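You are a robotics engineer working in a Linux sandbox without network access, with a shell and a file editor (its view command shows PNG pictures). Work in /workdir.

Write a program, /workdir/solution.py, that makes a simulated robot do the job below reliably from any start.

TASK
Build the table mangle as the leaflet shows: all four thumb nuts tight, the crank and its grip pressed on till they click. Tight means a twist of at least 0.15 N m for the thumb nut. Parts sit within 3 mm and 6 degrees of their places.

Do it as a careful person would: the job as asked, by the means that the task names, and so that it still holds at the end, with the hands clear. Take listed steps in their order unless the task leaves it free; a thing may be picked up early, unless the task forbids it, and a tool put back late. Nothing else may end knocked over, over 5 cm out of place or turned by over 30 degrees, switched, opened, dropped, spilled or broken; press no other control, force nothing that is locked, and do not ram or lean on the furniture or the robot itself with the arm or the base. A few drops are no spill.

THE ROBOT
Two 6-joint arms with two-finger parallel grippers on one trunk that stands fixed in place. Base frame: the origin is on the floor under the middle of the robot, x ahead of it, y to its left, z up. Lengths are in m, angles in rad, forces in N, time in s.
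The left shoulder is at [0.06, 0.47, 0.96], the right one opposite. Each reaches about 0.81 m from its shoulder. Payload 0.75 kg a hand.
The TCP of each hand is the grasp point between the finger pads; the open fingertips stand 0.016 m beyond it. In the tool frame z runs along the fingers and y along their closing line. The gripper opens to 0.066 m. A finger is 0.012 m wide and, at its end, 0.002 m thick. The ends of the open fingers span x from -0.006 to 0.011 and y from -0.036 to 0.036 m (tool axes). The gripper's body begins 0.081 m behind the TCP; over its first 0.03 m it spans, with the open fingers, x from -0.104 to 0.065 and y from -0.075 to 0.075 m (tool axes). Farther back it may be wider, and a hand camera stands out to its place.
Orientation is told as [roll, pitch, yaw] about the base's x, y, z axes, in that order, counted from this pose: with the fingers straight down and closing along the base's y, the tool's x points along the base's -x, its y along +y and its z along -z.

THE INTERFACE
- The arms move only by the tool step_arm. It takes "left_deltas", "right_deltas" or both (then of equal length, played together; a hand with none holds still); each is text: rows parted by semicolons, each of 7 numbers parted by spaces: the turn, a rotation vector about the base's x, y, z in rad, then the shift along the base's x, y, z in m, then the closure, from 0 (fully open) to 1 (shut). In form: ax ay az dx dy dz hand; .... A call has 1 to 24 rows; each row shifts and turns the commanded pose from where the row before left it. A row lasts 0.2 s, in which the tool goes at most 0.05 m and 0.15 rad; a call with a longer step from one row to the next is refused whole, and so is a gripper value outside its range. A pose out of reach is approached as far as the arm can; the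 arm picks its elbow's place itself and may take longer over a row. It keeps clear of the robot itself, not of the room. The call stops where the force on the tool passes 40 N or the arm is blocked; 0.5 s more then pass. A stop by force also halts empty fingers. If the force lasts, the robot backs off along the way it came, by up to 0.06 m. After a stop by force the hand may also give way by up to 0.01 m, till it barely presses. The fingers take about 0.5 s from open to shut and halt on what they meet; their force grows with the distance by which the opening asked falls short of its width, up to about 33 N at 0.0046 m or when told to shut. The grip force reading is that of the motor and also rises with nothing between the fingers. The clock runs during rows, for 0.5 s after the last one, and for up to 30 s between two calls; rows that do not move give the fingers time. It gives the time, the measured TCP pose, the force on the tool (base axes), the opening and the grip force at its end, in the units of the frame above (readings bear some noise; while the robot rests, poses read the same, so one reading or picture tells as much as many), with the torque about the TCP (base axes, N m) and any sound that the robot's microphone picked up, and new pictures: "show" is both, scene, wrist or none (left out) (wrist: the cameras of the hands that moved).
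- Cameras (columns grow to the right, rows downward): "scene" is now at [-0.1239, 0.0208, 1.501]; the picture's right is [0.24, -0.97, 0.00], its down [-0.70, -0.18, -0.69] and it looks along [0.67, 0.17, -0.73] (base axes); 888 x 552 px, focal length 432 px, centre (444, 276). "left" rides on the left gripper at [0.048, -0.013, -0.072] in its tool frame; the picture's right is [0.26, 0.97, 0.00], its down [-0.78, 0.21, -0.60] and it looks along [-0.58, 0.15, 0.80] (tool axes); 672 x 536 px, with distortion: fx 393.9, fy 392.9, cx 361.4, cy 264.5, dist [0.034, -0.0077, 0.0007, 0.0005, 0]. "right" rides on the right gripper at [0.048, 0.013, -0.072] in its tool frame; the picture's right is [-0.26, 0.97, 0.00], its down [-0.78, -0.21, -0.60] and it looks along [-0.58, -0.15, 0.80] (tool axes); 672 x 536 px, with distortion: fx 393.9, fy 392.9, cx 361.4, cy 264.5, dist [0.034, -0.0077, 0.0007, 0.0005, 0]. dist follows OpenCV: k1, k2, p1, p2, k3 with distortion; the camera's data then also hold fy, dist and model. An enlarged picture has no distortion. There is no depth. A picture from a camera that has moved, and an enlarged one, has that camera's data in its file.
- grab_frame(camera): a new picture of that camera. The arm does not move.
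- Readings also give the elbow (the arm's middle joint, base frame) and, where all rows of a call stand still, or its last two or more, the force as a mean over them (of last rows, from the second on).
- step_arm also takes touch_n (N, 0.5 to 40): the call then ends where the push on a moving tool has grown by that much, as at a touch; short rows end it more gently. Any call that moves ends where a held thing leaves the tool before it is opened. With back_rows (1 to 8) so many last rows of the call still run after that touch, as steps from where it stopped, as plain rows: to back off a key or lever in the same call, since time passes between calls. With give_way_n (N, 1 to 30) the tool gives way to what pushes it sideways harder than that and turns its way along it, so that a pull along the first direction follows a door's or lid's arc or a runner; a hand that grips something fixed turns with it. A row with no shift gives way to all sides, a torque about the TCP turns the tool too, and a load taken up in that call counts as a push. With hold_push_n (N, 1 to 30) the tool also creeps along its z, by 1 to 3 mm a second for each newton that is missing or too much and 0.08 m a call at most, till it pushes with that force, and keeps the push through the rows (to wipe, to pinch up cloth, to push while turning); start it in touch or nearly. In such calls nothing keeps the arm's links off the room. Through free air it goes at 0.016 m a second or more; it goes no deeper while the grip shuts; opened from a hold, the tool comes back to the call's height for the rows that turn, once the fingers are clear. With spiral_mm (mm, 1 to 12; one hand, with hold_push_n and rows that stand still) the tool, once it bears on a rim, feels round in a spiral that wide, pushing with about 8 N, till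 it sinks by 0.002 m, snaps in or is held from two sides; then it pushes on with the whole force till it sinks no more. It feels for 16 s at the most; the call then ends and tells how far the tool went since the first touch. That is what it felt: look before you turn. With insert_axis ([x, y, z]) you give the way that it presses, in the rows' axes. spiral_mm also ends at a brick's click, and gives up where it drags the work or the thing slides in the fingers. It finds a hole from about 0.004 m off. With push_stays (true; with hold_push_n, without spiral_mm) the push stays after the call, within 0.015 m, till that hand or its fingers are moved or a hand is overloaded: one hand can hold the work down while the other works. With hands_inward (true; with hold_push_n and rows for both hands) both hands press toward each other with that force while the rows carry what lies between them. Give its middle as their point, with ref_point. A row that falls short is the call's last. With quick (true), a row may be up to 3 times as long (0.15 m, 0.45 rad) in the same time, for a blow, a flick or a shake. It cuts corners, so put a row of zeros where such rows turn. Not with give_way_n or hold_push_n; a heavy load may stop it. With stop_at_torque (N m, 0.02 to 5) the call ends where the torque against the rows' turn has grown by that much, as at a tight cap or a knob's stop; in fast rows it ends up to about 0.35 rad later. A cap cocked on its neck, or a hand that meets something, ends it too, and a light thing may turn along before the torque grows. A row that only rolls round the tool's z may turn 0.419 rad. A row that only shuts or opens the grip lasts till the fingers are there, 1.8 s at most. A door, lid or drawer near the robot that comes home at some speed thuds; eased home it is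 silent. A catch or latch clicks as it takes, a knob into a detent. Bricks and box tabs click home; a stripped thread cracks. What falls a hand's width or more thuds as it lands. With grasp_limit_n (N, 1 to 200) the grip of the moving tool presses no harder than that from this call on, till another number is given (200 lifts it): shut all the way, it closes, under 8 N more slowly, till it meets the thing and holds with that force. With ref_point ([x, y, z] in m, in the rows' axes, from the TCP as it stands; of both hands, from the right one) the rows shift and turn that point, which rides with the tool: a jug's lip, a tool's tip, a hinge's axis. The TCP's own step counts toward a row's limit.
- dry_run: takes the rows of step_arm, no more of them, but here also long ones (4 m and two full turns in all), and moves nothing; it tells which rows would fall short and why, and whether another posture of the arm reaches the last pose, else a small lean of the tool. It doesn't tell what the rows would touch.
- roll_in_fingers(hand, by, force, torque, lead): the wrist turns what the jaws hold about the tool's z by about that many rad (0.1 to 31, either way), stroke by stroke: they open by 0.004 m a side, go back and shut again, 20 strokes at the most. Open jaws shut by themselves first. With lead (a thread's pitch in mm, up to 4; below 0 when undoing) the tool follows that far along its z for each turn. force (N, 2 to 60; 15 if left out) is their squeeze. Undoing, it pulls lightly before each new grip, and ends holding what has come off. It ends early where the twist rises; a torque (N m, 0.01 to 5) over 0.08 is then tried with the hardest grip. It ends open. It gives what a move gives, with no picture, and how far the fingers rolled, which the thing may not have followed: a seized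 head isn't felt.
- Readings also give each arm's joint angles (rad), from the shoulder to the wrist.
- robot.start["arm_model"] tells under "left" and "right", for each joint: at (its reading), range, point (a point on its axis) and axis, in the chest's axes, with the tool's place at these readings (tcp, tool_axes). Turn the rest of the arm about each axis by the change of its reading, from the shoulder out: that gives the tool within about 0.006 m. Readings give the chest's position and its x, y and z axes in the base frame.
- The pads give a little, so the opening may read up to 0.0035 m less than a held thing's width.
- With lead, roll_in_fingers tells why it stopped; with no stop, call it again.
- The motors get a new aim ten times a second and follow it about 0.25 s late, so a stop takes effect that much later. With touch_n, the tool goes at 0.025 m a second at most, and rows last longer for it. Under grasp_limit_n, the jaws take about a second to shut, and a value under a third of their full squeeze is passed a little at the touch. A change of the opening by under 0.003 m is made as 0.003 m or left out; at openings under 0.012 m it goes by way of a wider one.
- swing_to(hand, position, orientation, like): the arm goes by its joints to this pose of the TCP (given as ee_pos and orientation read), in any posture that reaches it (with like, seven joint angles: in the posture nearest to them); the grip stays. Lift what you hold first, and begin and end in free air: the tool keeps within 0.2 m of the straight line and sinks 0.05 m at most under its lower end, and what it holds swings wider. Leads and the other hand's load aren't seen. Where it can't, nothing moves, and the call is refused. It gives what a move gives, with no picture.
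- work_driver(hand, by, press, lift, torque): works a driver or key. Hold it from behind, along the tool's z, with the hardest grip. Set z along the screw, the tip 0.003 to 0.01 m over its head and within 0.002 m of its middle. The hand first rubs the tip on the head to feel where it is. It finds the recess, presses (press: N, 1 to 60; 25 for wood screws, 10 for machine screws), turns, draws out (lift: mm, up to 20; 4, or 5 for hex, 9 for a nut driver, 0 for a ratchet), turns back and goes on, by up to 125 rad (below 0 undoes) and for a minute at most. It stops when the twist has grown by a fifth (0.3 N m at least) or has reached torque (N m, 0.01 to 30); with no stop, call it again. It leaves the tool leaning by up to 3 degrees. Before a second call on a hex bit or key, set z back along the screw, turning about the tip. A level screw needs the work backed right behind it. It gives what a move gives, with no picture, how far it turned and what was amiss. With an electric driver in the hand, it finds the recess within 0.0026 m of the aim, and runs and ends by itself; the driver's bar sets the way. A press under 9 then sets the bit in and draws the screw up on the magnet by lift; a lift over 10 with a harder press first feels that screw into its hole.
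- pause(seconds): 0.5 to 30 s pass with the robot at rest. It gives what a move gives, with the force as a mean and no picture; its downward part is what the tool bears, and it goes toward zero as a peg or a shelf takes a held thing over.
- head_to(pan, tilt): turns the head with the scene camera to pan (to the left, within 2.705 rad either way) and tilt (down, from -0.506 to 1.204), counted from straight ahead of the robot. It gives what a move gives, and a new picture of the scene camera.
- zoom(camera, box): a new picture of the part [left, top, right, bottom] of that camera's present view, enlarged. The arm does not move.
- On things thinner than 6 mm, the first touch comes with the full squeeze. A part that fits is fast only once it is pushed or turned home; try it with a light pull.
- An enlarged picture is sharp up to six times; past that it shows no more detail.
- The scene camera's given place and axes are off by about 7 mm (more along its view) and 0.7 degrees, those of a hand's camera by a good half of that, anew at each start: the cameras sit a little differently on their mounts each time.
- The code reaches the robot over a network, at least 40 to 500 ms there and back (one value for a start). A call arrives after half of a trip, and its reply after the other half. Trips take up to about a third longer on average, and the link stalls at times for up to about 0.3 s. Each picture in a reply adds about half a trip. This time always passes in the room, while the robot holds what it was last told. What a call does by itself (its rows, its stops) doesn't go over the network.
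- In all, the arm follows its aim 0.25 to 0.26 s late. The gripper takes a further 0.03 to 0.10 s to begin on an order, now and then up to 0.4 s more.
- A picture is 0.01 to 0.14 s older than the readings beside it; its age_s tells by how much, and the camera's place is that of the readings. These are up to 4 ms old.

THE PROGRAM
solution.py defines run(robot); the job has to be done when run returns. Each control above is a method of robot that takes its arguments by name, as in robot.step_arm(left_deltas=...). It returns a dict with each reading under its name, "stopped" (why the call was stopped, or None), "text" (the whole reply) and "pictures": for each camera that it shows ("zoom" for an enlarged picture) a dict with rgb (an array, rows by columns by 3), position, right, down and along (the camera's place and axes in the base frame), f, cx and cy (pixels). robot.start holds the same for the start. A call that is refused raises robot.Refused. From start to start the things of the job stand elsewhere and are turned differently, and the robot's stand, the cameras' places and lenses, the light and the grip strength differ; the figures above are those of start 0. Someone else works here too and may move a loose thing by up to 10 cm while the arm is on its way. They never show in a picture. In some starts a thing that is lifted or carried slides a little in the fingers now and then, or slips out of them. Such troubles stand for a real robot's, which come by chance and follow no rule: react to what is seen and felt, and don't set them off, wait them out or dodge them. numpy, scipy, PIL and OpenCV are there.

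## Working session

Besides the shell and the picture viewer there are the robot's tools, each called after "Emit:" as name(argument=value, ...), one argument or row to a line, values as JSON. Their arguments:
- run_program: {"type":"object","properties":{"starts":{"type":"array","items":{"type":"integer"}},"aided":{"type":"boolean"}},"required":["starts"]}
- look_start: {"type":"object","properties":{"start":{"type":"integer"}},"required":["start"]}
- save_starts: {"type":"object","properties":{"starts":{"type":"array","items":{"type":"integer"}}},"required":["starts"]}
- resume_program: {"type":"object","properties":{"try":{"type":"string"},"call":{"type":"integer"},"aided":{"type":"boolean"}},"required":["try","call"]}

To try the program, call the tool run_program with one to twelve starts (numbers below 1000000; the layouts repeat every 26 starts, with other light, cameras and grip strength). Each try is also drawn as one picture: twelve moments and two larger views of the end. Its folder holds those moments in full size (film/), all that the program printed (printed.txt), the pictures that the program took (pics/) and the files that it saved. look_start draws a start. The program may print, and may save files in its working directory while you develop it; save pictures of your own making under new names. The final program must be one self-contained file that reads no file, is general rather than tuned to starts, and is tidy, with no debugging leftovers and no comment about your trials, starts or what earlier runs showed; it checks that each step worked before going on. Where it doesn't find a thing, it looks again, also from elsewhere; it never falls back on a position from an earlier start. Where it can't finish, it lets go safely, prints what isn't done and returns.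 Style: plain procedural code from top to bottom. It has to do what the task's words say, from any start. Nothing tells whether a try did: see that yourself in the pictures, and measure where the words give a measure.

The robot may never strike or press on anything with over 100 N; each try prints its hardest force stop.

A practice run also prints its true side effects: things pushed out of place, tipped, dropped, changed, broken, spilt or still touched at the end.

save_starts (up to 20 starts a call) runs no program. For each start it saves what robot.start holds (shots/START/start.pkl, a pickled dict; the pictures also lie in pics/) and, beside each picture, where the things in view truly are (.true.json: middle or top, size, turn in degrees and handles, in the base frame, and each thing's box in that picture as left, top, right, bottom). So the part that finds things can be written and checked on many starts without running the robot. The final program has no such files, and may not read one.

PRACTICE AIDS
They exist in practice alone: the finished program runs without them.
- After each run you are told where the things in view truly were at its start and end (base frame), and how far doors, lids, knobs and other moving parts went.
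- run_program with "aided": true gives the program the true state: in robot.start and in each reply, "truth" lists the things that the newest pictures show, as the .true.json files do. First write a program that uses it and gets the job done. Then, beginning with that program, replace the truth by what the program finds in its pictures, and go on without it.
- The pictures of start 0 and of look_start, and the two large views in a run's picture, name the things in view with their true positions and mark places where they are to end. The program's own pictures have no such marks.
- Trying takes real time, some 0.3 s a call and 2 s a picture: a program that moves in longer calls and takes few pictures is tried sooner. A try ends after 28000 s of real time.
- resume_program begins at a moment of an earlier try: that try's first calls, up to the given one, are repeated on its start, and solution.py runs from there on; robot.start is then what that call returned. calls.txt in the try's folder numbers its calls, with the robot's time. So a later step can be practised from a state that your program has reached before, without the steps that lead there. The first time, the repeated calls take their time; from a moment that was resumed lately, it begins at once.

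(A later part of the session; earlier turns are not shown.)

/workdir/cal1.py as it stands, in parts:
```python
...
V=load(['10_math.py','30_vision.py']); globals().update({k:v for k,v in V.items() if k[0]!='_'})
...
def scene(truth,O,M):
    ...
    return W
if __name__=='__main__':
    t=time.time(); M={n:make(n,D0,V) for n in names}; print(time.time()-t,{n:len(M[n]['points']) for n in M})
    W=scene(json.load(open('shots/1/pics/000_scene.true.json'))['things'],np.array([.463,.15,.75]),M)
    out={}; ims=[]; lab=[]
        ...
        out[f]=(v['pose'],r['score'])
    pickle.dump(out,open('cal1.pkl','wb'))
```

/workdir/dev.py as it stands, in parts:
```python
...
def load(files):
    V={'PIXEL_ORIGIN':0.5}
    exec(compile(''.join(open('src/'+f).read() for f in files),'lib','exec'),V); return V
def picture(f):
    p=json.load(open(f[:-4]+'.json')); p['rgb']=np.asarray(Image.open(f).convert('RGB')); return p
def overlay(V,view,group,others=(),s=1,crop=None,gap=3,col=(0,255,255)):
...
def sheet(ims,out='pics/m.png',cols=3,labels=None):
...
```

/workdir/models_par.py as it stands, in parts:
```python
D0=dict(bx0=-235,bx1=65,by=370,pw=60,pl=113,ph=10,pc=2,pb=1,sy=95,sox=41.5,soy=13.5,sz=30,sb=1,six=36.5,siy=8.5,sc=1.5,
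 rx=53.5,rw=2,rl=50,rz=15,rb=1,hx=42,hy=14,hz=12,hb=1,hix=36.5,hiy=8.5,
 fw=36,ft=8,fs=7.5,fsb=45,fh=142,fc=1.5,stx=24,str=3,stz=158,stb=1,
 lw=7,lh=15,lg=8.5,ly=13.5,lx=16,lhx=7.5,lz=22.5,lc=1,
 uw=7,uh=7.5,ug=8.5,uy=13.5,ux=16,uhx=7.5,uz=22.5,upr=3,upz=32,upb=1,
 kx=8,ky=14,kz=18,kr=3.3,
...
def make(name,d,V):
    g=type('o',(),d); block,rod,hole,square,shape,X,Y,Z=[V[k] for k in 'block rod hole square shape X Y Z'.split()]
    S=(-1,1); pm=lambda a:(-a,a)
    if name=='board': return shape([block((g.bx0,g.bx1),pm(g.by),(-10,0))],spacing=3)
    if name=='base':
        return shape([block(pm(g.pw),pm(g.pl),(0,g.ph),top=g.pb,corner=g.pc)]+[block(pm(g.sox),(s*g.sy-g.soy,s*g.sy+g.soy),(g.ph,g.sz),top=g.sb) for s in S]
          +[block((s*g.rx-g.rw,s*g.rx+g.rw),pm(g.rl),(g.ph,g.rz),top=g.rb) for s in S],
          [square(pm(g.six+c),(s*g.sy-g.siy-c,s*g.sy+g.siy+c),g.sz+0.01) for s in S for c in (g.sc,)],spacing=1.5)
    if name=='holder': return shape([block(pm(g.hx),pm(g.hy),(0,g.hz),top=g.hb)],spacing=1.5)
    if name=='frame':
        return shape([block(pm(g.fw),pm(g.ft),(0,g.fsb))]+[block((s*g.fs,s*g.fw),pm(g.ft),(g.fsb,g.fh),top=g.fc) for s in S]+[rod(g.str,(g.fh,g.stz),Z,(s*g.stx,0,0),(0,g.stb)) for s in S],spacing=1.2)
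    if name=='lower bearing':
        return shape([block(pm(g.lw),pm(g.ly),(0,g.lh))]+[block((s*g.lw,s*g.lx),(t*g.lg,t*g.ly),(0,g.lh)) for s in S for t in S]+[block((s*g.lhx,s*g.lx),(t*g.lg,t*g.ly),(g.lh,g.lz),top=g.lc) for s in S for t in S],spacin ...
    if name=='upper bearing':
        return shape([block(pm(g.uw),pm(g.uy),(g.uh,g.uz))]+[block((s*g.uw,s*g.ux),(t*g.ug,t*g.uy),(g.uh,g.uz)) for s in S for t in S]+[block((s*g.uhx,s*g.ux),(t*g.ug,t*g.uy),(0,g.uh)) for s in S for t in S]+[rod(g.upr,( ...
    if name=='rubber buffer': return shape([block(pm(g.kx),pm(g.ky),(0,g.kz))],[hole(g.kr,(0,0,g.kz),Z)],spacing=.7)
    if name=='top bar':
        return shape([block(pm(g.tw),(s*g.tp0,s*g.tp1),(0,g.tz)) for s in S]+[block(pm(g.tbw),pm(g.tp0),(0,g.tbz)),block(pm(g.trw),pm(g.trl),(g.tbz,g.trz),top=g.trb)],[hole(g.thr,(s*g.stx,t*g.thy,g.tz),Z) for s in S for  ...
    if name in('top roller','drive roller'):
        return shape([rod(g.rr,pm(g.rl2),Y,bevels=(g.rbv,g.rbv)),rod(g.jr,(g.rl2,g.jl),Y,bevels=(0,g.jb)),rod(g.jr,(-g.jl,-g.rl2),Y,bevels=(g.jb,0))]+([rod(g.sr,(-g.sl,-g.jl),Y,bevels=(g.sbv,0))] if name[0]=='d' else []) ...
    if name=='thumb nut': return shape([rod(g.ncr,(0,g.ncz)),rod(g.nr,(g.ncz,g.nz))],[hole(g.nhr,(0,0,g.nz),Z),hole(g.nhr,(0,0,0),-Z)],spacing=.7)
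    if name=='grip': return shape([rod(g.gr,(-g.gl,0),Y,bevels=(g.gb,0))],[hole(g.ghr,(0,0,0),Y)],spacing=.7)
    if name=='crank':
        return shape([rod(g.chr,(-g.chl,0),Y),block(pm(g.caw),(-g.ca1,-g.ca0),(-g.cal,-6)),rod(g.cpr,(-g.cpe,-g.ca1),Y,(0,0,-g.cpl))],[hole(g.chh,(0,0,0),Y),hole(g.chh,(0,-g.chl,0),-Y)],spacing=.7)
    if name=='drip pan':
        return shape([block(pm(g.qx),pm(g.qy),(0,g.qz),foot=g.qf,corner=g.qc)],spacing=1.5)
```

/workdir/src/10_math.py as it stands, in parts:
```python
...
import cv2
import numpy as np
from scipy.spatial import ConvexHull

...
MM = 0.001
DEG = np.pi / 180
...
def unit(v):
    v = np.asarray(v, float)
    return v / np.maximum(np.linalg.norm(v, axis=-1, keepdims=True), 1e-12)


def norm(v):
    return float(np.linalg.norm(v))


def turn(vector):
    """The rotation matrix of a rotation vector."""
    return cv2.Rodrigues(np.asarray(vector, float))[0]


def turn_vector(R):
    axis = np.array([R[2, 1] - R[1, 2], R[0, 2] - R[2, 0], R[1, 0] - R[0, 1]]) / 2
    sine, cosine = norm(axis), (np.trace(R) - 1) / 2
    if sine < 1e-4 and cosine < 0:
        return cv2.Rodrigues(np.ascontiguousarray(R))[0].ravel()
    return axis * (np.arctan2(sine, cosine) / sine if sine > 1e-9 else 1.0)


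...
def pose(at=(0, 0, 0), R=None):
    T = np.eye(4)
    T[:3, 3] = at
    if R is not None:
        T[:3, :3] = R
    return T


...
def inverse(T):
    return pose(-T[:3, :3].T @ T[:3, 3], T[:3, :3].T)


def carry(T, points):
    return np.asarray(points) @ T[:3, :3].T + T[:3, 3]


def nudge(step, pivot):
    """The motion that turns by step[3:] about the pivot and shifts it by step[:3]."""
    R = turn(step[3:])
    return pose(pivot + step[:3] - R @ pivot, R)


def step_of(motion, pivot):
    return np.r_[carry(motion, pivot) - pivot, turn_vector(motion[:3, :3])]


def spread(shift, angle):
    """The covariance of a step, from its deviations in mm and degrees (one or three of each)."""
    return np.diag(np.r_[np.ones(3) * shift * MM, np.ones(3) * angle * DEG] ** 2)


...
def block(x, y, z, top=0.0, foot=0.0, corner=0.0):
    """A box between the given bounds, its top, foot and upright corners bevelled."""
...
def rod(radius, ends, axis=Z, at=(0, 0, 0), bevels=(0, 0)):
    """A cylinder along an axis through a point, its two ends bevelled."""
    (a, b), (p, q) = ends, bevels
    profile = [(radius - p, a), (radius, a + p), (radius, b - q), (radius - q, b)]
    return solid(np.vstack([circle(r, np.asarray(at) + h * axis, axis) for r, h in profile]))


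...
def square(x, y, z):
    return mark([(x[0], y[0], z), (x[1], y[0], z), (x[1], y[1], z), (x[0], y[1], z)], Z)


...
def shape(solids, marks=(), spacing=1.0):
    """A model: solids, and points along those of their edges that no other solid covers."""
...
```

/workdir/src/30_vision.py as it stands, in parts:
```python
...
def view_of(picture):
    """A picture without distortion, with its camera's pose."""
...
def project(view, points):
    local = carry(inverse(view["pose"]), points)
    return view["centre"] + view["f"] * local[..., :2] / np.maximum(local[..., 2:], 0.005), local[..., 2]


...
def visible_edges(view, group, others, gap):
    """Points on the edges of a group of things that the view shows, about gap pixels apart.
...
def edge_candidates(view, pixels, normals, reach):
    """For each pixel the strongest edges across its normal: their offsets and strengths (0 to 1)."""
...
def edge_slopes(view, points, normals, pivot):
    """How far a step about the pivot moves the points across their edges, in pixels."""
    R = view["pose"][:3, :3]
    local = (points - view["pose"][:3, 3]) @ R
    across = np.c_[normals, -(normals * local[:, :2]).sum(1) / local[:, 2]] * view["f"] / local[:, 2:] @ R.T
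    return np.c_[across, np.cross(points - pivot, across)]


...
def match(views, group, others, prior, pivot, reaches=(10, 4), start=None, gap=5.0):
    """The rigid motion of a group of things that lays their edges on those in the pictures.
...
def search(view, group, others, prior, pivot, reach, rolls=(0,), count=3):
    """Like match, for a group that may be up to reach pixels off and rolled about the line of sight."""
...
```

View /workdir/pics/m.png

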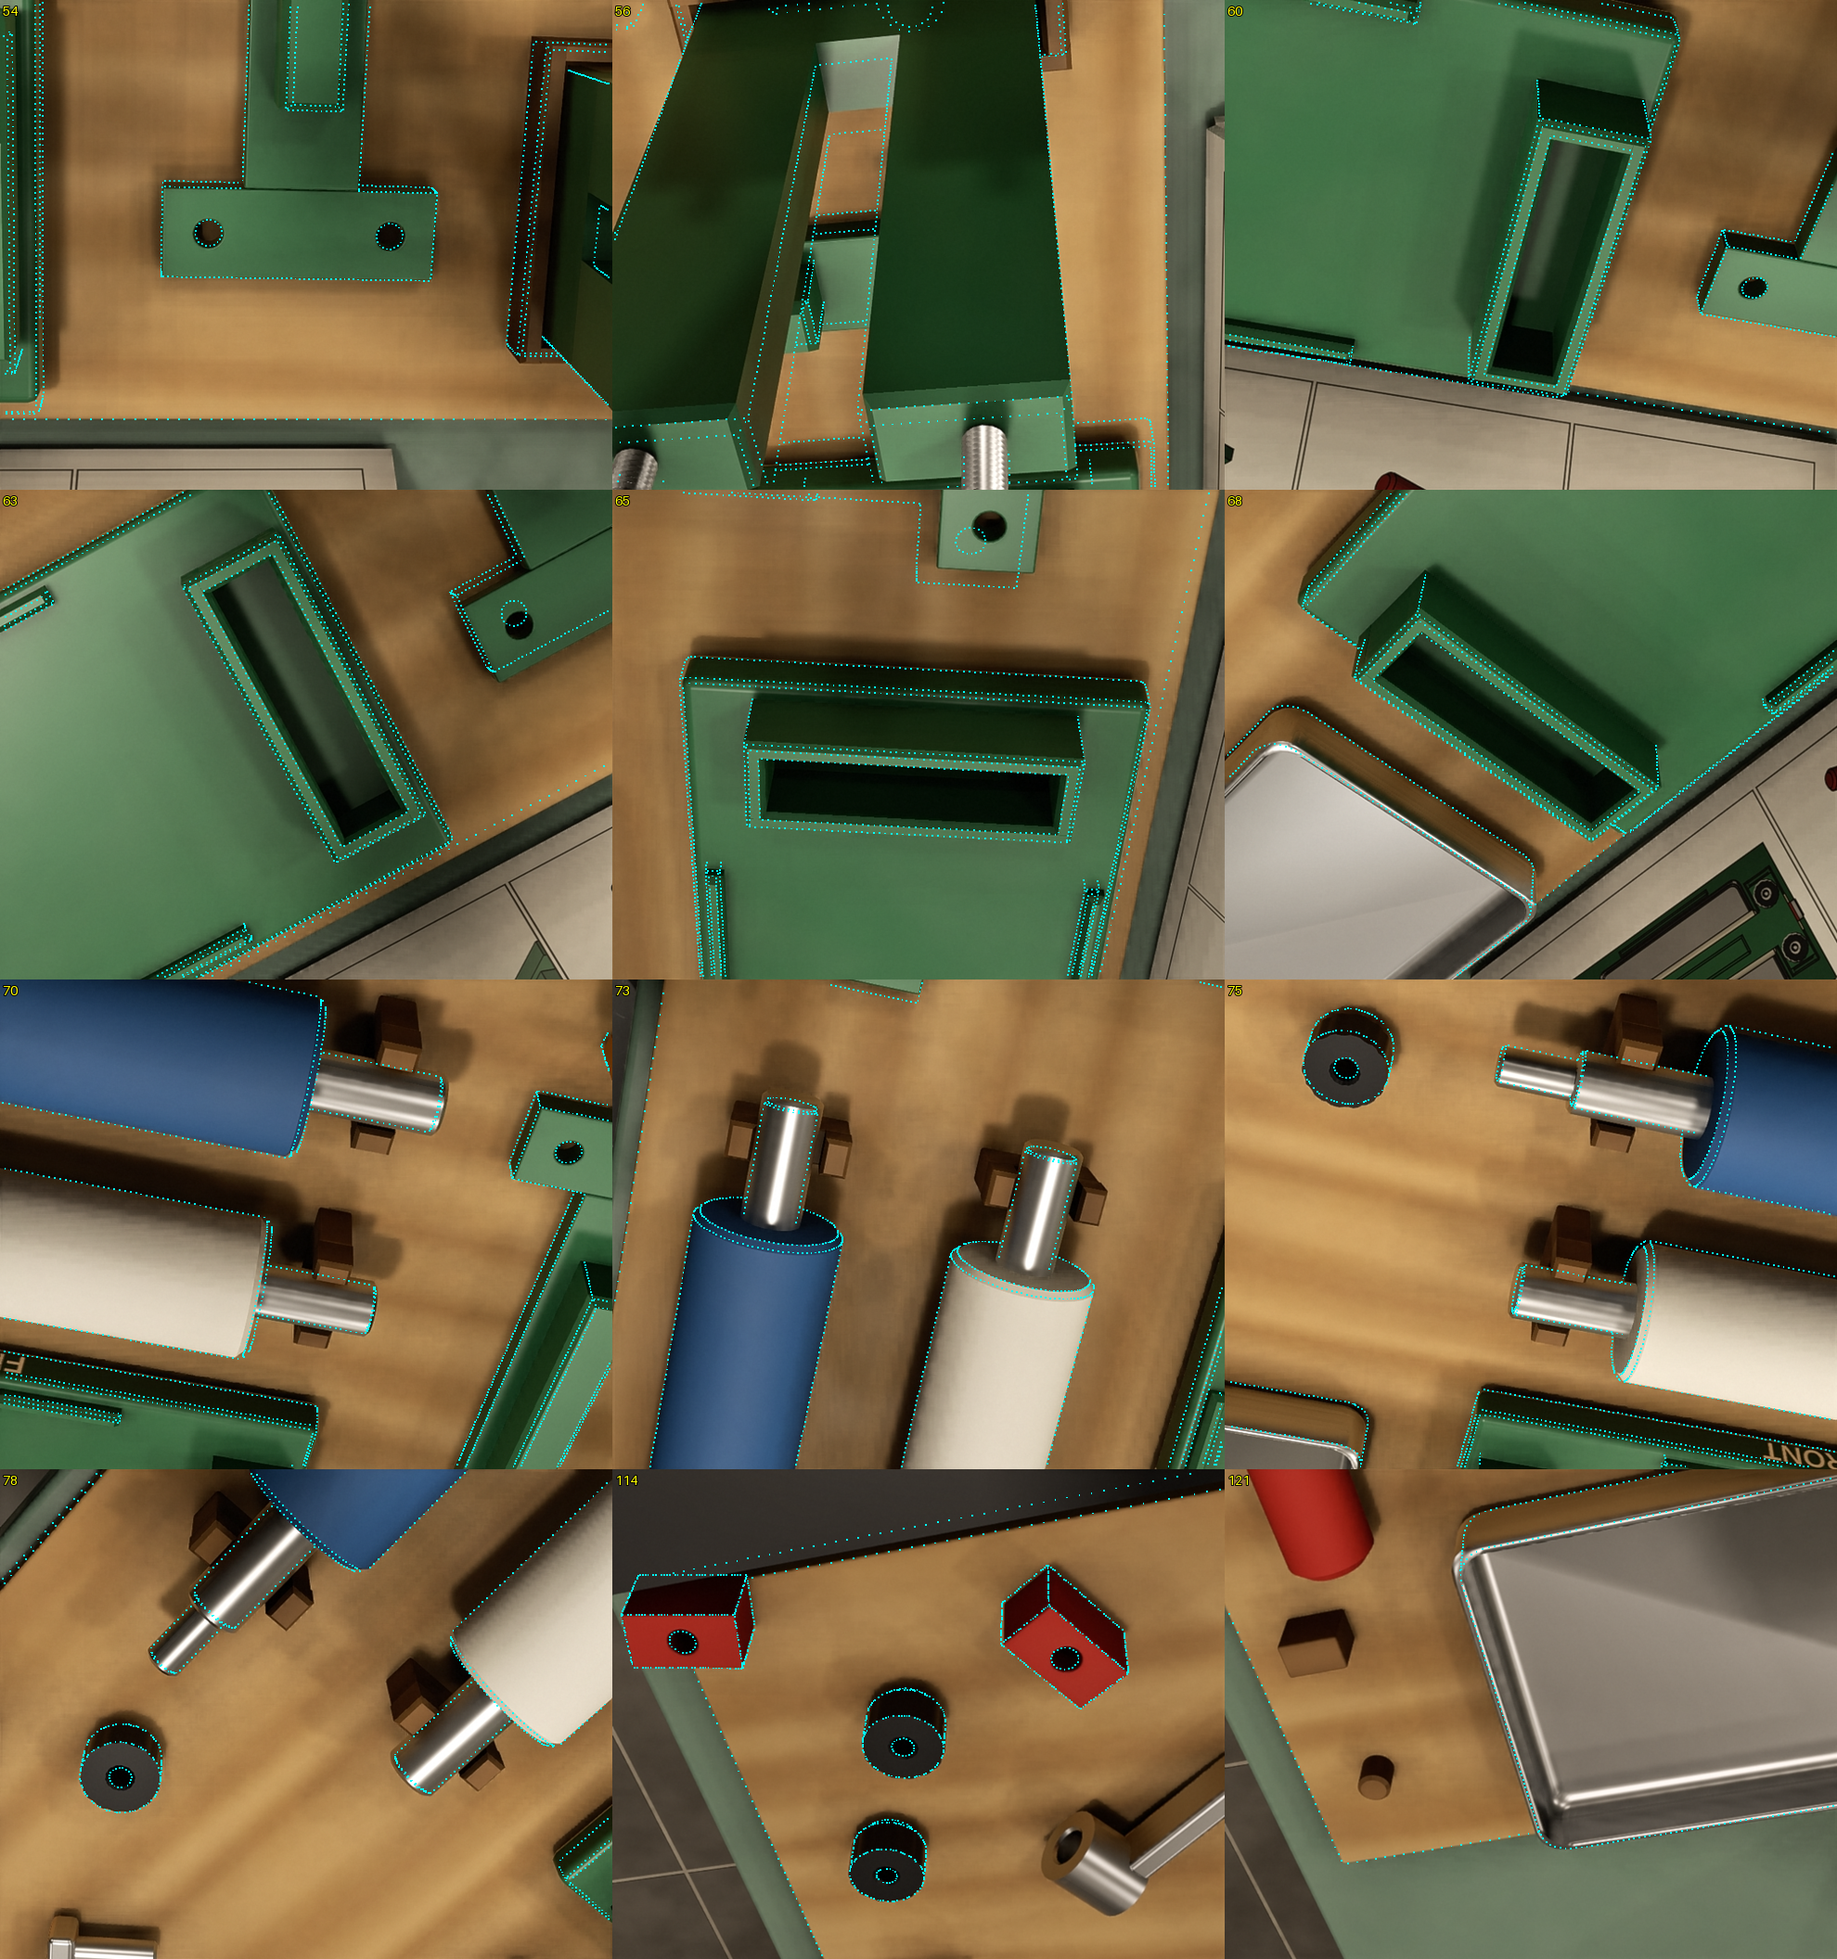

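```bash
cd /workdir; cat >> models_par.py <<'E'
    if name=='cradles':
        return shape([block((x+s*g.crx0,x+s*g.crx1),(t*g.cry-g.crw,t*g.cry+g.crw),(0,g.crz),top=0.6) for x in (-126,-196) for s in S for t in S]+[block((x-g.crx0,x+g.crx0),(t*g.cry-g.crw,t*g.cry+g.crw),(0,17)) for x in (-126,-196) for t in S],spacing=1.2)
    if name=='stand':
        return shape([rod(g.pgr,(0,g.pgz),at=(g.pgx,g.pgy,0),bevels=(0,.5)),block((g.blx0,g.blx1),(g.pgy-g.blw,g.pgy+g.blw),(0,g.blz))],spacing=1.)
D0.update(crx0=7.5,crx1=14.5,cry=100,crw=5,crz=28,pgr=4,pgz=10,pgx=29.5,pgy=-347,blx0=-24.5,blx1=-14.3,blw=7.6,blz=14,
  fsb=38,fs=8,fc=2,gr=11,gl=40,gb=2.5,chr=11,chl=20.5,ca0=13,ca1=19.5,cal=60,cpl=54,cpe=41,caw=7,cpr=3.5,cab=1,hx=43,hy=14.5,hix=37.5,hiy=9.5,fch=3,gbl=3.5,tbz=7.5)
E
python3 - <<'E'
s=open('/workdir/models_par.py').read()
s=s.replace("block(pm(g.caw),(-g.ca1,-g.ca0),(-g.cal,-6))","block(pm(g.caw),(-g.ca1,-g.ca0),(-g.cal,-6),foot=g.cab,corner=g.cab)")
s=s.replace("top=g.hb)],spacing=1.5)","top=g.hb)],[square(pm(g.hix),pm(g.hiy),g.hz+.01)],spacing=1.5)")
s=s.replace("[rod(g.gr,(-g.gl,0),Y,bevels=(g.gb,0))]","[V['solid'](np.vstack([V['circle'](r,h*Y,Y) for r,h in ((g.gr,0),(g.gr,g.gbl-g.gl),(g.gr-g.gb,-g.gl))]))]")
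s=s.replace("[block((s*g.fs,s*g.fw),pm(g.ft),(g.fsb,g.fh),top=g.fc) for s in S]","[V['solid']([(s*x,t*y,z) for t in S for x,y,z in ((g.fs,g.ft,g.fsb),(g.fw,g.ft,g.fsb),(g.fs,g.ft,g.fh-g.fch),(g.fw,g.ft,g.fh-g.fch),(g.fs+g.fc,g.ft-g.fcy,g.fh),(g.fw-g.fco,g.ft-g.fcy,g.fh))]) for s in S]")
s=s.replace("tbz=7.5)","tbz=7.5,fcy=1.5,fco=1.5)")
s="import numpy as np\n"+s
open('/workdir/models_par.py','w').write(s)
E
cat > ba.py <<'E'
from cal1 import *
from scipy.spatial import cKDTree
names+=['cradles','stand']
O=np.array([.463,.15,.75]); D=dict(D0)
def world(M):
    W=scene(json.load(open('shots/1/pics/000_scene.true.json'))['things'],O,M)
    th=lambda n,T:dict(name=n,shape=M[n],pose=T)
    y=unit(np.array([-137.05+120.22,-281.28+268.98,0])); z=np.cross(Z,y)
    if z@np.array([-157.6+120,-225+269,0])>0: z=-z
    W+=[th('cradles',pose(O)),th('stand',pose(O)),th('crank',pose(O+np.array([-137.05,-281.28,10.9])*MM,np.c_[np.cross(y,z),y,z])),th('grip',pose(O+np.array([-83,-333.9,11])*MM,turn(Z*(92.5*DEG))))]
    return W
class Rec(dict):
    pass
def used(n):
    ks=[]; base=make(n,D,V)
    src=open('models_par.py').read(); import re
    key={'top roller':"name in('top",'drive roller':"name in('top"}.get(n,"name=='%s'"%n)
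    seg=src[src.index(key):]; seg=seg[:min([i for i in (seg.find('\n    if name'),seg.find('\nD0')) if i>0])]
    return sorted(set(re.findall(r'g\.(\w+)',seg)))
def feat(m): return np.c_[m['points']*1000,(m['n1']+m['n2'])*8,np.abs(m['along'])*8]
def fields(n,m):
    out={}
    for k in used(n):
        m2=make(n,dict(D,**{k:D[k]+.02}),V); i=cKDTree(feat(m2)).query(feat(m))[1]; d=m2['points'][i]-m['points']; t=m2['along'][i]
        d-=(d*t).sum(1)[:,None]*t; d/=.02
        d[np.linalg.norm(d,axis=1)>2.5e-3]=0; out[k]=d
    return out
if __name__=='__main__':
  C=pickle.load(open('cal1.pkl','rb'))
  M={n:make(n,D,V) for n in names}; W=world(M); W0=[t['pose'].copy() for t in W]
  if os.path.exists('ba.pkl') and len(sys.argv)>1:
    Dn,P,Cn=pickle.load(open('ba.pkl','rb')); D.update(Dn); C.update(Cn)
    for t,p in zip(W,P): t['pose']=p
  views={}
  for f in C:
    n=int(f.split('/')[-1][:3]); v=view_of(picture(f)); v['pose']=C[f][0]
    if v['f']>500 and n!=29: views[f]=v
  keys=sorted(D)
  for it,(reach,wd) in enumerate([(14,5),(14,4),(10,3),(7,2),(7,1.5),(5,1.2),(5,1),(5,1)]):
    M={n:make(n,D,V) for n in names}; F={n:fields(n,M[n]) for n in names}; K={n:cKDTree(M[n]['points']) for n in names}
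    for t in W: t['shape']=M[t['name']]
    N=len(keys)+6*len(W)+6*len(views); H=np.zeros((N,N)); b=np.zeros(N); sc=[]
    for vi,(f,v) in enumerate(views.items()):
        v['smooth']={}
        pts,nor,_,own=visible_edges(v,W,[],4); off,st=edge_candidates(v,project(v,pts)[0],nor,reach); v['smooth']={}
        sh=st*np.exp(-.5*(off/wd)**2); tot=sh.sum(1)+1e-9; r=(sh*off).sum(1)/tot; w=tot/(tot+.2)*np.minimum(tot,1)/(2*wd)**2; sc.append(sh.max(1).mean())
        J=np.zeros((len(pts),N)); c0=len(keys)+6*len(W)+6*vi; J[:,c0:c0+6]=-edge_slopes(v,pts,nor,v['pose'][:3,3])
        for k,t in enumerate(W):
            m=own==k
            if not m.any(): continue
            s=edge_slopes(v,pts[m],nor[m],t['pose'][:3,3]); J[m,len(keys)+6*k:len(keys)+6*k+6]=s
            idx=K[t['name']].query(carry(inverse(t['pose']),pts[m]))[1]
            for key,d in F[t['name']].items(): J[m,keys.index(key)]+=((d[idx]@t['pose'][:3,:3].T)*s[:,:3]).sum(1)
        H+=J.T@(J*w[:,None]); b+=J.T@(w*r)
        P=np.linalg.inv(spread(15,3)); H[c0:c0+6,c0:c0+6]+=P; b[c0:c0+6]-=P@step_of(v['pose']@inverse(v['told']),v['told'][:3,3])
    for i,k in enumerate(keys): H[i,i]+=1/1.**2; b[i]-=(D[k]-D0[k])/1.**2
    for k,t in enumerate(W):
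        n=t['name']; P=np.linalg.inv(spread(.001,.001) if n in('board','base','cradles','stand') else spread(3,5) if n in('crank','grip') else spread(np.array([.3,.3,.02]),np.array([.02,.02,.4])))
        c=len(keys)+6*k; H[c:c+6,c:c+6]+=P; b[c:c+6]-=P@step_of(t['pose']@inverse(W0[k]),W0[k][:3,3])
    x=np.linalg.solve(H,b)*1.4
    for i,k in enumerate(keys): D[k]=max(D[k]+x[i],0.05) if D0[k]>0 else D[k]+x[i]
    for k,t in enumerate(W): t['pose']=nudge(x[len(keys)+6*k:][:6],t['pose'][:3,3])@t['pose']
    for vi,v in enumerate(views.values()): v['pose']=nudge(x[len(keys)+6*len(W)+6*vi:][:6],v['pose'][:3,3])@v['pose']
    print(it,np.mean(sc))
  sd=np.sqrt(np.diag(np.linalg.inv(H)))
  for n in names: print(n,' '.join('%s=%.2f%s'%(k,D[k],'?' if sd[keys.index(k)]>.3 else '') for k in used(n)))
  for k,t in enumerate(W): print(t['name'],(t['pose'][:3,3]-W0[k][:3,3])*1000,turn_vector(t['pose'][:3,:3]@W0[k][:3,:3].T)/DEG,end='; ')
  print([(f[-13:-9],round(s,2)) for f,s in zip(views,sc)])
  pickle.dump((D,[t['pose'] for t in W],{f:(v['pose'],s) for (f,v),s in zip(views.items(),sc)}),open('ba.pkl','wb'))
E
time python3 ba.py >/dev/null; time python3 ba.py 1
```

```text
Traceback (most recent call last):
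  File "/workdir/ba.py", line 45, in <module>
    pts,nor,_,own=visible_edges(v,W,[],4); off,st=edge_candidates(v,project(v,pts)[0],nor,reach); v['smooth']={}
                                                  ~~~~~~~~~~~~~~~^^^^^^^^^^^^^^^^^^^^^^^^^^^^^^^
  File "lib", line 273, in edge_candidates
cv2.error: OpenCV(4.12.0) /io/opencv/modules/imgproc/src/imgwarp.cpp:1703: error: (-215:Assertion failed) !_map1.empty() in function 'remap'


real	0m5.424s
user	0m7.982s
sys	0m0.234s
Traceback (most recent call last):
  File "/workdir/ba.py", line 45, in <module>
    pts,nor,_,own=visible_edges(v,W,[],4); off,st=edge_candidates(v,project(v,pts)[0],nor,reach); v['smooth']={}
                                                  ~~~~~~~~~~~~~~~^^^^^^^^^^^^^^^^^^^^^^^^^^^^^^^
  File "lib", line 273, in edge_candidates
cv2.error: OpenCV(4.12.0) /io/opencv/modules/imgproc/src/imgwarp.cpp:1703: error: (-215:Assertion failed) !_map1.empty() in function 'remap'


real	0m5.306s
user	0m7.929s
sys	0m0.199s
```

```bash
cd /workdir; sed -i "s/if v\['f'\]>500 and n!=29/if v['f']>500 and n not in (29,) and len(visible_edges(v,W,[],4)[0])>50/" ba.py; time python3 ba.py >/dev/null; time python3 ba.py 1
```

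```text
0 0.7873709023677864
1 0.7661122516594402
2 0.7408489159065201
3 0.715854955464879
4 0.6935700957281798
5 0.6782861772544266
6 0.664512125365391
7 0.6725438277750115
board bx0=-235.66 bx1=64.96 by=369.80
base pb=0.05 pc=2.31 ph=10.70 pl=112.41 pw=61.19 rb=1.14 rl=49.27 rw=1.86 rx=55.45 rz=15.61 sb=0.45 sc=1.73? six=37.22? siy=8.01? sox=42.12 soy=13.02 sy=95.71 sz=31.93
holder hb=0.05 hix=37.10 hiy=8.99 hx=43.01 hy=15.05 hz=14.16
frame fc=1.19 fch=1.91 fco=1.12 fcy=1.18 fh=143.72 fs=8.58 fsb=36.08 ft=8.03 fw=36.05 stb=0.05 str=2.05 stx=24.01 stz=158.71
lower bearing lc=1.23 lg=8.60 lh=15.94 lhx=8.59 lw=8.06 lx=16.04 ly=13.65 lz=22.73
upper bearing ug=8.54 uh=6.84 uhx=8.57 upb=0.91 upr=2.98 upz=31.90 uw=8.10 ux=16.05 uy=13.71 uz=22.87
rubber buffer kr=3.84 kx=7.89 ky=13.87 kz=17.60
top bar stx=24.01 tbw=14.66 tbz=7.58 thr=3.95 thy=95.43 tp0=83.60 tp1=107.28 trb=0.05 trl=59.96 trw=6.05 trz=25.99 tw=35.80 tz=7.77
top roller jb=0.05 jl=113.05 jr=8.03 rbv=2.02 rl2=79.95 rr=19.96 sbv=0.05 sl=132.78 sr=3.78
drive roller jb=0.05 jl=113.05 jr=8.03 rbv=2.02 rl2=79.95 rr=19.96 sbv=0.05 sl=132.78 sr=3.78
thumb nut ncr=8.03 ncz=3.80 nhr=3.96 nr=10.85 nz=14.94
grip gb=3.09 gbl=2.95 ghr=5.00 gl=40.04 gr=10.97
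crank ca0=14.31 ca1=21.45 cab=0.89 cal=58.05 caw=6.48 chh=5.83 chl=22.06 chr=11.00 cpe=41.02? cpl=52.62 cpr=1.76
drip pan qc=6.61 qf=1.04 qx=49.22 qy=77.99 qz=19.71
cradles crw=4.82 crx0=8.85 crx1=15.84 cry=99.86 crz=26.09
stand blw=7.82 blx0=-23.80 blx1=-14.15 blz=13.50 pgr=4.61 pgx=30.14 pgy=-347.17 pgz=9.43
board [-0.  0. -0.] [ 0. -0. -0.]; base [-0.  0. -0.] [-0. -0.  0.]; holder [ 0.22 -0.07 -0.  ] [ 0.   -0.    0.04]; holder [0.17 0.12 0.  ] [-0.   -0.   -0.01]; drip pan [ 0.39  0.28 -0.  ] [-0.01  0.   -0.1 ]; frame [ 0.25 -0.08 -0.  ] [-0.01 -0.    0.  ]; lower bearing [-0.55 -0.03  0.  ] [-0.    0.   -0.14]; upper bearing [-0.33  0.02 -0.  ] [0.   0.   0.38]; rubber buffer [-0.24 -0.01  0.  ] [-0.   0.  -0.3]; frame [0.17 0.06 0.  ] [0.   0.   0.02]; lower bearing [-0.03  0.18  0.  ] [-0.   -0.   -0.02]; upper bearing [-0.15  0.13  0.01] [ 0.   -0.   -0.04]; rubber buffer [-0.24 -0.15  0.  ] [-0.    0.    0.24]; drive roller [-0.72  0.43  0.  ] [-0. -0.  0.]; top roller [-0.76  0.   -0.  ] [-0.  0.  0.]; top bar [-0.06 -0.1   0.01] [ 0.   -0.01 -0.02]; thumb nut [-0.47  0.04  0.  ] [ 0. -0.  0.]; thumb nut [-0.3   0.05 -0.  ] [-0. -0. -0.]; thumb nut [-0.25 -0.11 -0.  ] [-0.  0. -0.]; thumb nut [-0.19 -0.15  0.  ] [-0.    0.   -0.03]; cradles [ 0. -0.  0.] [0. 0. 0.]; stand [ 0. -0.  0.] [-0.  0.  0.]; crank [-0.41 -0.42 -0.59] [-3.44 -2.4   0.65]; grip [-0.07  0.5  -0.22] [-0.98 -0.13 -2.1 ]; [('/005', np.float64(0.74)), ('/008', np.float64(0.73)), ('/012', np.float64(0.73)), ('/016', np.float64(0.74)), ('/019', np.float64(0.68)), ('/023', np.float64(0.73)), ('/026', np.float64(0.79)), ('/032', np.float64(0.75)), ('/034', np.float64(0.74)), ('/037', np.float64(0.73)), ('/041', np.float64(0.66)), ('/044', np.float64(0.66)), ('/048', np.float64(0.7)), ('/051', np.float64(0.65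)), ('/054', np.float64(0.66)), ('/056', np.float64(0.51)), ('/060', np.float64(0.58)), ('/063', np.float64(0.5)), ('/065', np.float64(0.44)), ('/068', np.float64(0.47)), ('/070', np.float64(0.69)), ('/073', np.float64(0.63)), ('/075', np.float64(0.62)), ('/078', np.float64(0.61)), ('/086', np.float64(0.72)), ('/089', np.float64(0.67)), ('/092', np.float64(0.7)), ('/096', np.float64(0.68)), ('/100', np.float64(0.67)), ('/103', np.float64(0.74)), ('/106', np.float64(0.68)), ('/108', np.float64(0.65)), ('/112', np.float64(0.72)), ('/114', np.float64(0.7)), ('/116', np.float64(0.66)), ('/119', np.float64(0.7)), ('/121', np.float64(0.73)), ('/123', np.float64(0.69)), ('/126', np.float64(0.62)), ('/135', np.float64(0.73)), ('/136', np.float64(0.68)), ('/137', np.float64(0.59)), ('/138', np.float64(0.7)), ('/139', np.float64(0.71)), ('/140', np.float64(0.76))]
real	0m30.444s
user	0m49.179s
sys	0m0.338s

real	0m29.342s
user	0m48.231s
sys	0m0.332s
```

```bash
cd /workdir; cat > ov2.py <<'E'
from ba import *
Dn,P,C=pickle.load(open('ba.pkl','rb')); D.update(Dn)
M={n:make(n,D,V) for n in names}; W=world(M)
for t,p in zip(W,P): t['pose']=p
ims=[];lab=[]
for n in sys.argv[1:]:
    f=glob.glob('runs/006_start1/pics/%03d_*.png'%int(n))[0]; v=view_of(picture(f)); v['pose']=C[f][0]
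    v['rgb']=(255*(v['rgb']/255.)**.7).astype('uint8')
    ims.append(overlay(V,v,W,s=900,gap=9)); lab.append(n)
sheet(ims,labels=lab,cols=2)
E
python3 ov2.py 60 63 65 100
```

```text
(no output)
```

View /workdir/pics/m.png

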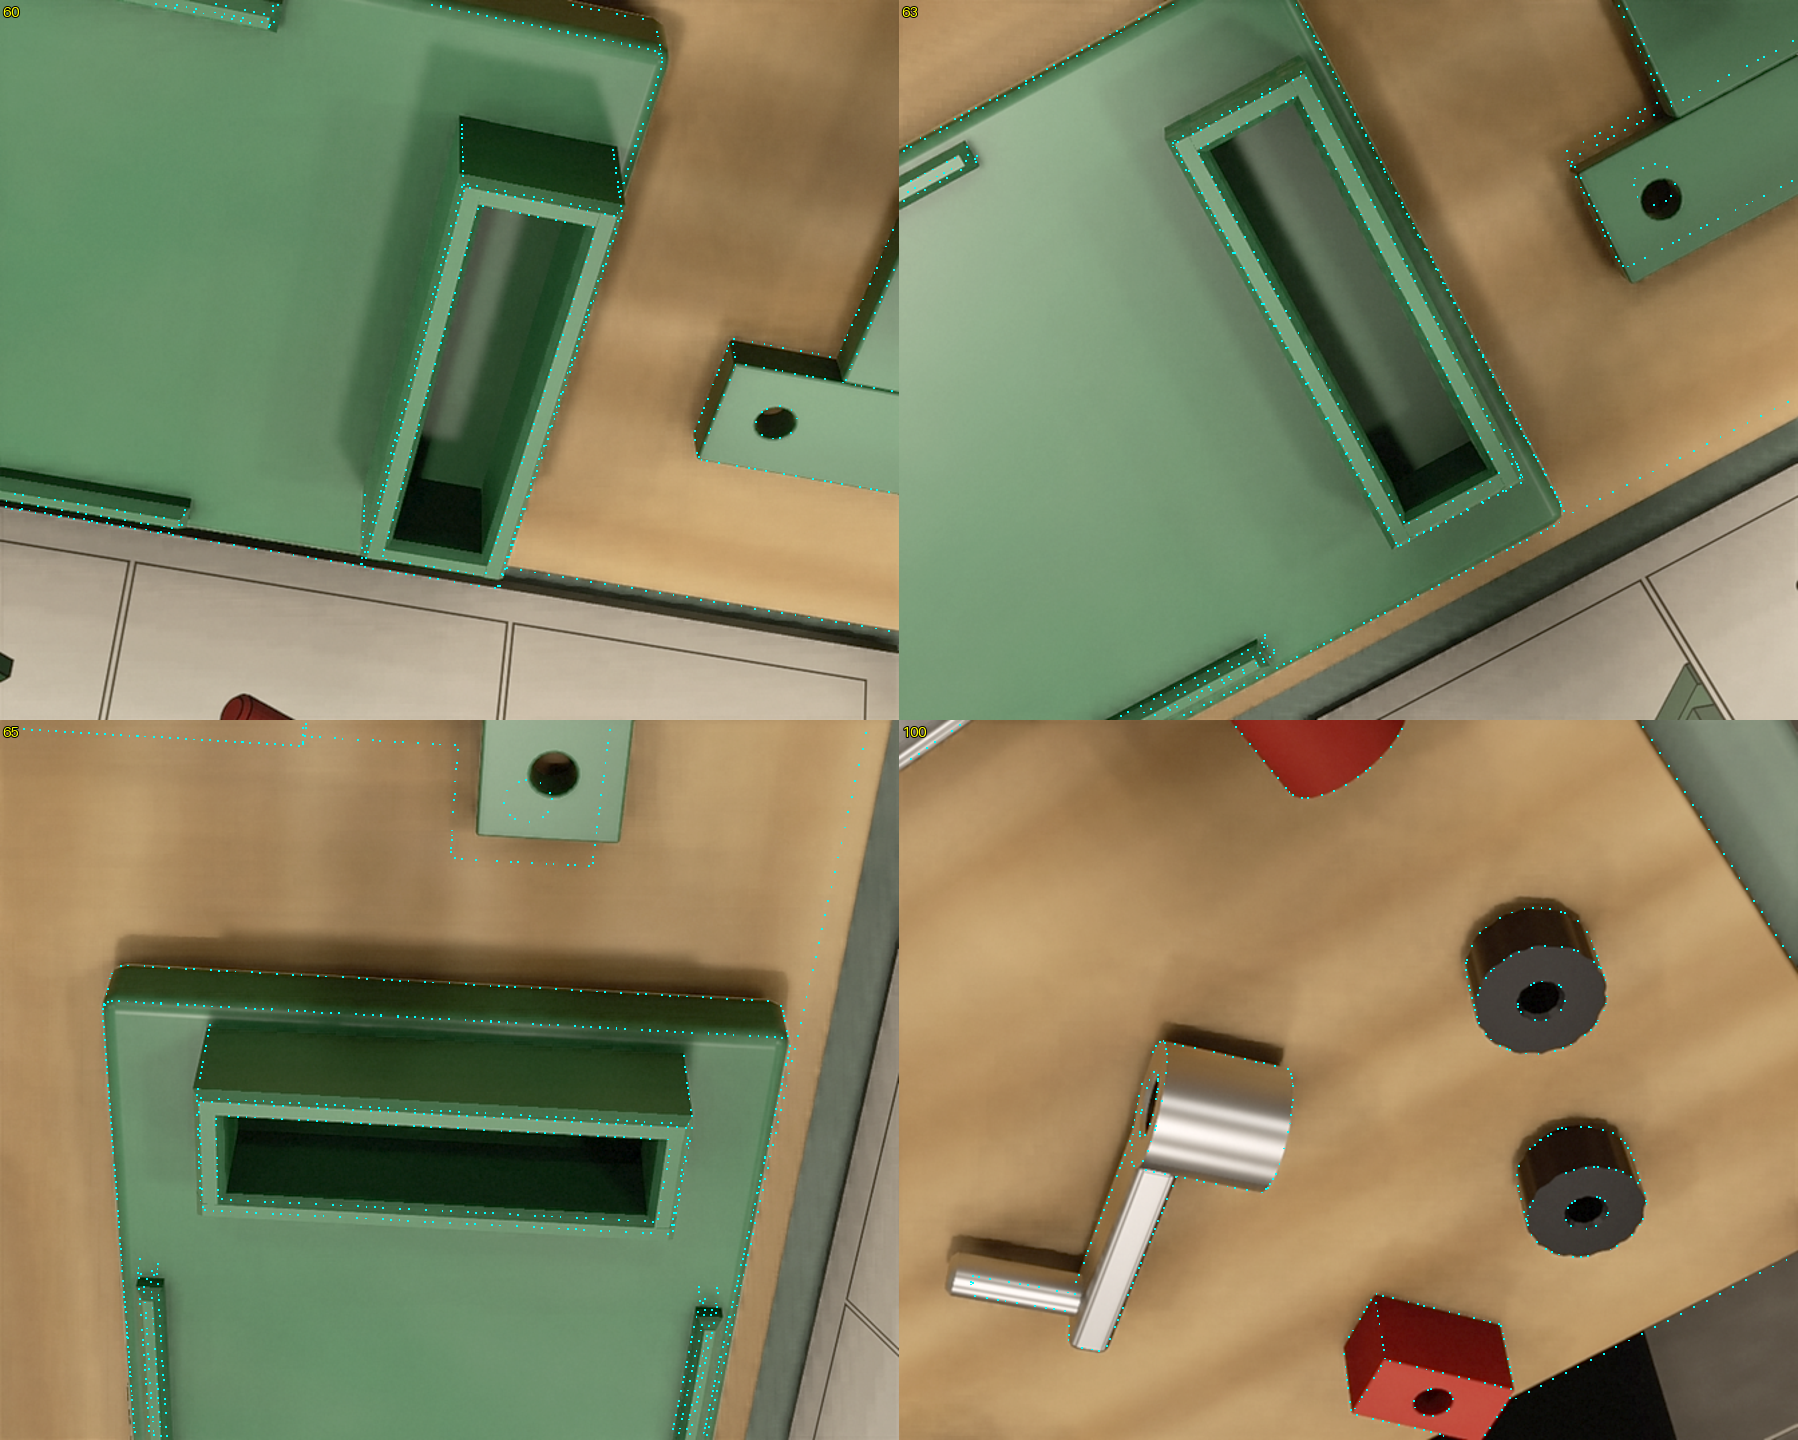

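```bash
cd /workdir; cat > t2.py <<'E'
from ba import *
Dn,P,C=pickle.load(open('ba.pkl','rb')); D.update(Dn)
D.update(pb=2,sb=2,sox=42.6,soy=14.6,six=36.6,siy=8.6,sc=2,sz=32,sy=95.5,pl=114,pw=61,ph=12,pc=2,rx=54,rw=2.5,rl=48,rz=17,rb=1,cpr=3.8,cpe=45,cpl=52,ca0=14,ca1=22,caw=7,str=3,stb=.7,stz=159,chh=5)
M={n:make(n,D,V) for n in names}; W=world(M)
for t,p in zip(W,P): t['pose']=p
for f in C:
    if int(f.split('/')[-1][:3]) in (56,63,65,60,68):
        v=view_of(picture(f)); v['pose']=C[f][0]; eye,ax=v['pose'][:3,3],v['pose'][:3,2]; piv=eye+ax*(0.76-eye[2])/ax[2]
        G=[t for t in W if t['name']!='base']
        r=search(v,G,[W[1]],spread(6,2),piv,30,rolls=(-2,0,2)); r=match([v],W,[],spread(10,3),piv,(20,10,5),r['motion']); print(r['score'])
        C[f]=(inverse(r['motion'])@v['pose'],r['score'])
pickle.dump((D,P,C),open('ba.pkl','wb'))
E
python3 t2.py; sed -i 's/b\[i\]-=(D\[k\]-D0\[k\])\/1.\*\*2/b[i]-=0/; s/\[(14,5),(14,4),(10,3),(7,2),(7,1.5),(5,1.2),(5,1),(5,1)\]/[(10,2.5),(7,2),(7,2),(7,2),(7,1.5),(7,1.5),(5,1.2),(5,1),(5,1)]/' ba.py; python3 ba.py 1 | sed -n '9,26p' | cut -c1-260;  python3 ov2.py 60 63 65 137
```

```text
0.6799433576839583
0.3939435963860781
0.3468952152269488
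0.2288837557398987
0.3908285828256218
8 0.6685332709085876
board bx0=-235.76 bx1=64.90 by=369.79
base pb=1.08 pc=0.69 ph=11.95 pl=113.08 pw=61.43 rb=0.05 rl=48.35 rw=1.08 rx=54.56 rz=15.98 sb=1.18 sc=1.96? six=37.18? siy=7.98? sox=43.01 soy=13.89 sy=95.79 sz=32.20
holder hb=0.05 hix=37.06 hiy=9.00 hx=43.06 hy=15.04 hz=14.16
frame fc=1.19 fch=1.84 fco=1.17 fcy=1.19 fh=143.49 fs=8.59 fsb=36.05 ft=8.03 fw=36.09 stb=0.91 str=2.95 stx=24.05 stz=158.46
lower bearing lc=1.23 lg=8.60 lh=15.93 lhx=8.59 lw=8.06 lx=16.04 ly=13.65 lz=22.71
upper bearing ug=8.54 uh=6.81 uhx=8.58 upb=0.91 upr=2.98 upz=31.86 uw=8.10 ux=16.05 uy=13.70 uz=22.85
rubber buffer kr=3.84 kx=7.91 ky=13.88 kz=17.53
top bar stx=24.05 tbw=14.68 tbz=7.60 thr=3.96 thy=95.43 tp0=83.57 tp1=107.28 trb=0.05 trl=60.01 trw=6.06 trz=25.99 tw=35.85 tz=7.71
top roller jb=0.05 jl=112.90 jr=8.03 rbv=2.02 rl2=79.86 rr=19.96 sbv=0.05 sl=132.66 sr=3.77
drive roller jb=0.05 jl=112.90 jr=8.03 rbv=2.02 rl2=79.86 rr=19.96 sbv=0.05 sl=132.66 sr=3.77
thumb nut ncr=8.11 ncz=3.72 nhr=3.96 nr=10.86 nz=14.85
grip gb=3.09 gbl=2.95 ghr=5.11 gl=40.08 gr=10.97
crank ca0=14.62 ca1=21.61 cab=0.66 cal=58.02 caw=6.50 chh=6.07 chl=22.10 chr=11.01 cpe=45.87 cpl=51.74 cpr=3.58
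drip pan qc=6.16 qf=1.05 qx=49.06 qy=77.96 qz=19.63
cradles crw=4.83 crx0=8.99 crx1=15.87 cry=99.78 crz=26.07
stand blw=7.81 blx0=-23.64 blx1=-13.99 blz=13.49 pgr=4.60 pgx=30.18 pgy=-347.16 pgz=9.41
board [-0.  0. -0.] [-0. -0. -0.]; base [-0.  0. -0.] [-0. -0.  0.]; holder [ 0.12 -0.07 -0.  ] [-0. -0. -0.]; holder [0.09 0.12 0.  ] [-0.   -0.   -0.01]; drip pan [ 0.37  0.13 -0.  ] [-0.    0.   -0.04]; frame [ 0.08 -0.06 -0.  ] [-0.    0.   -0.02]; lower b
```

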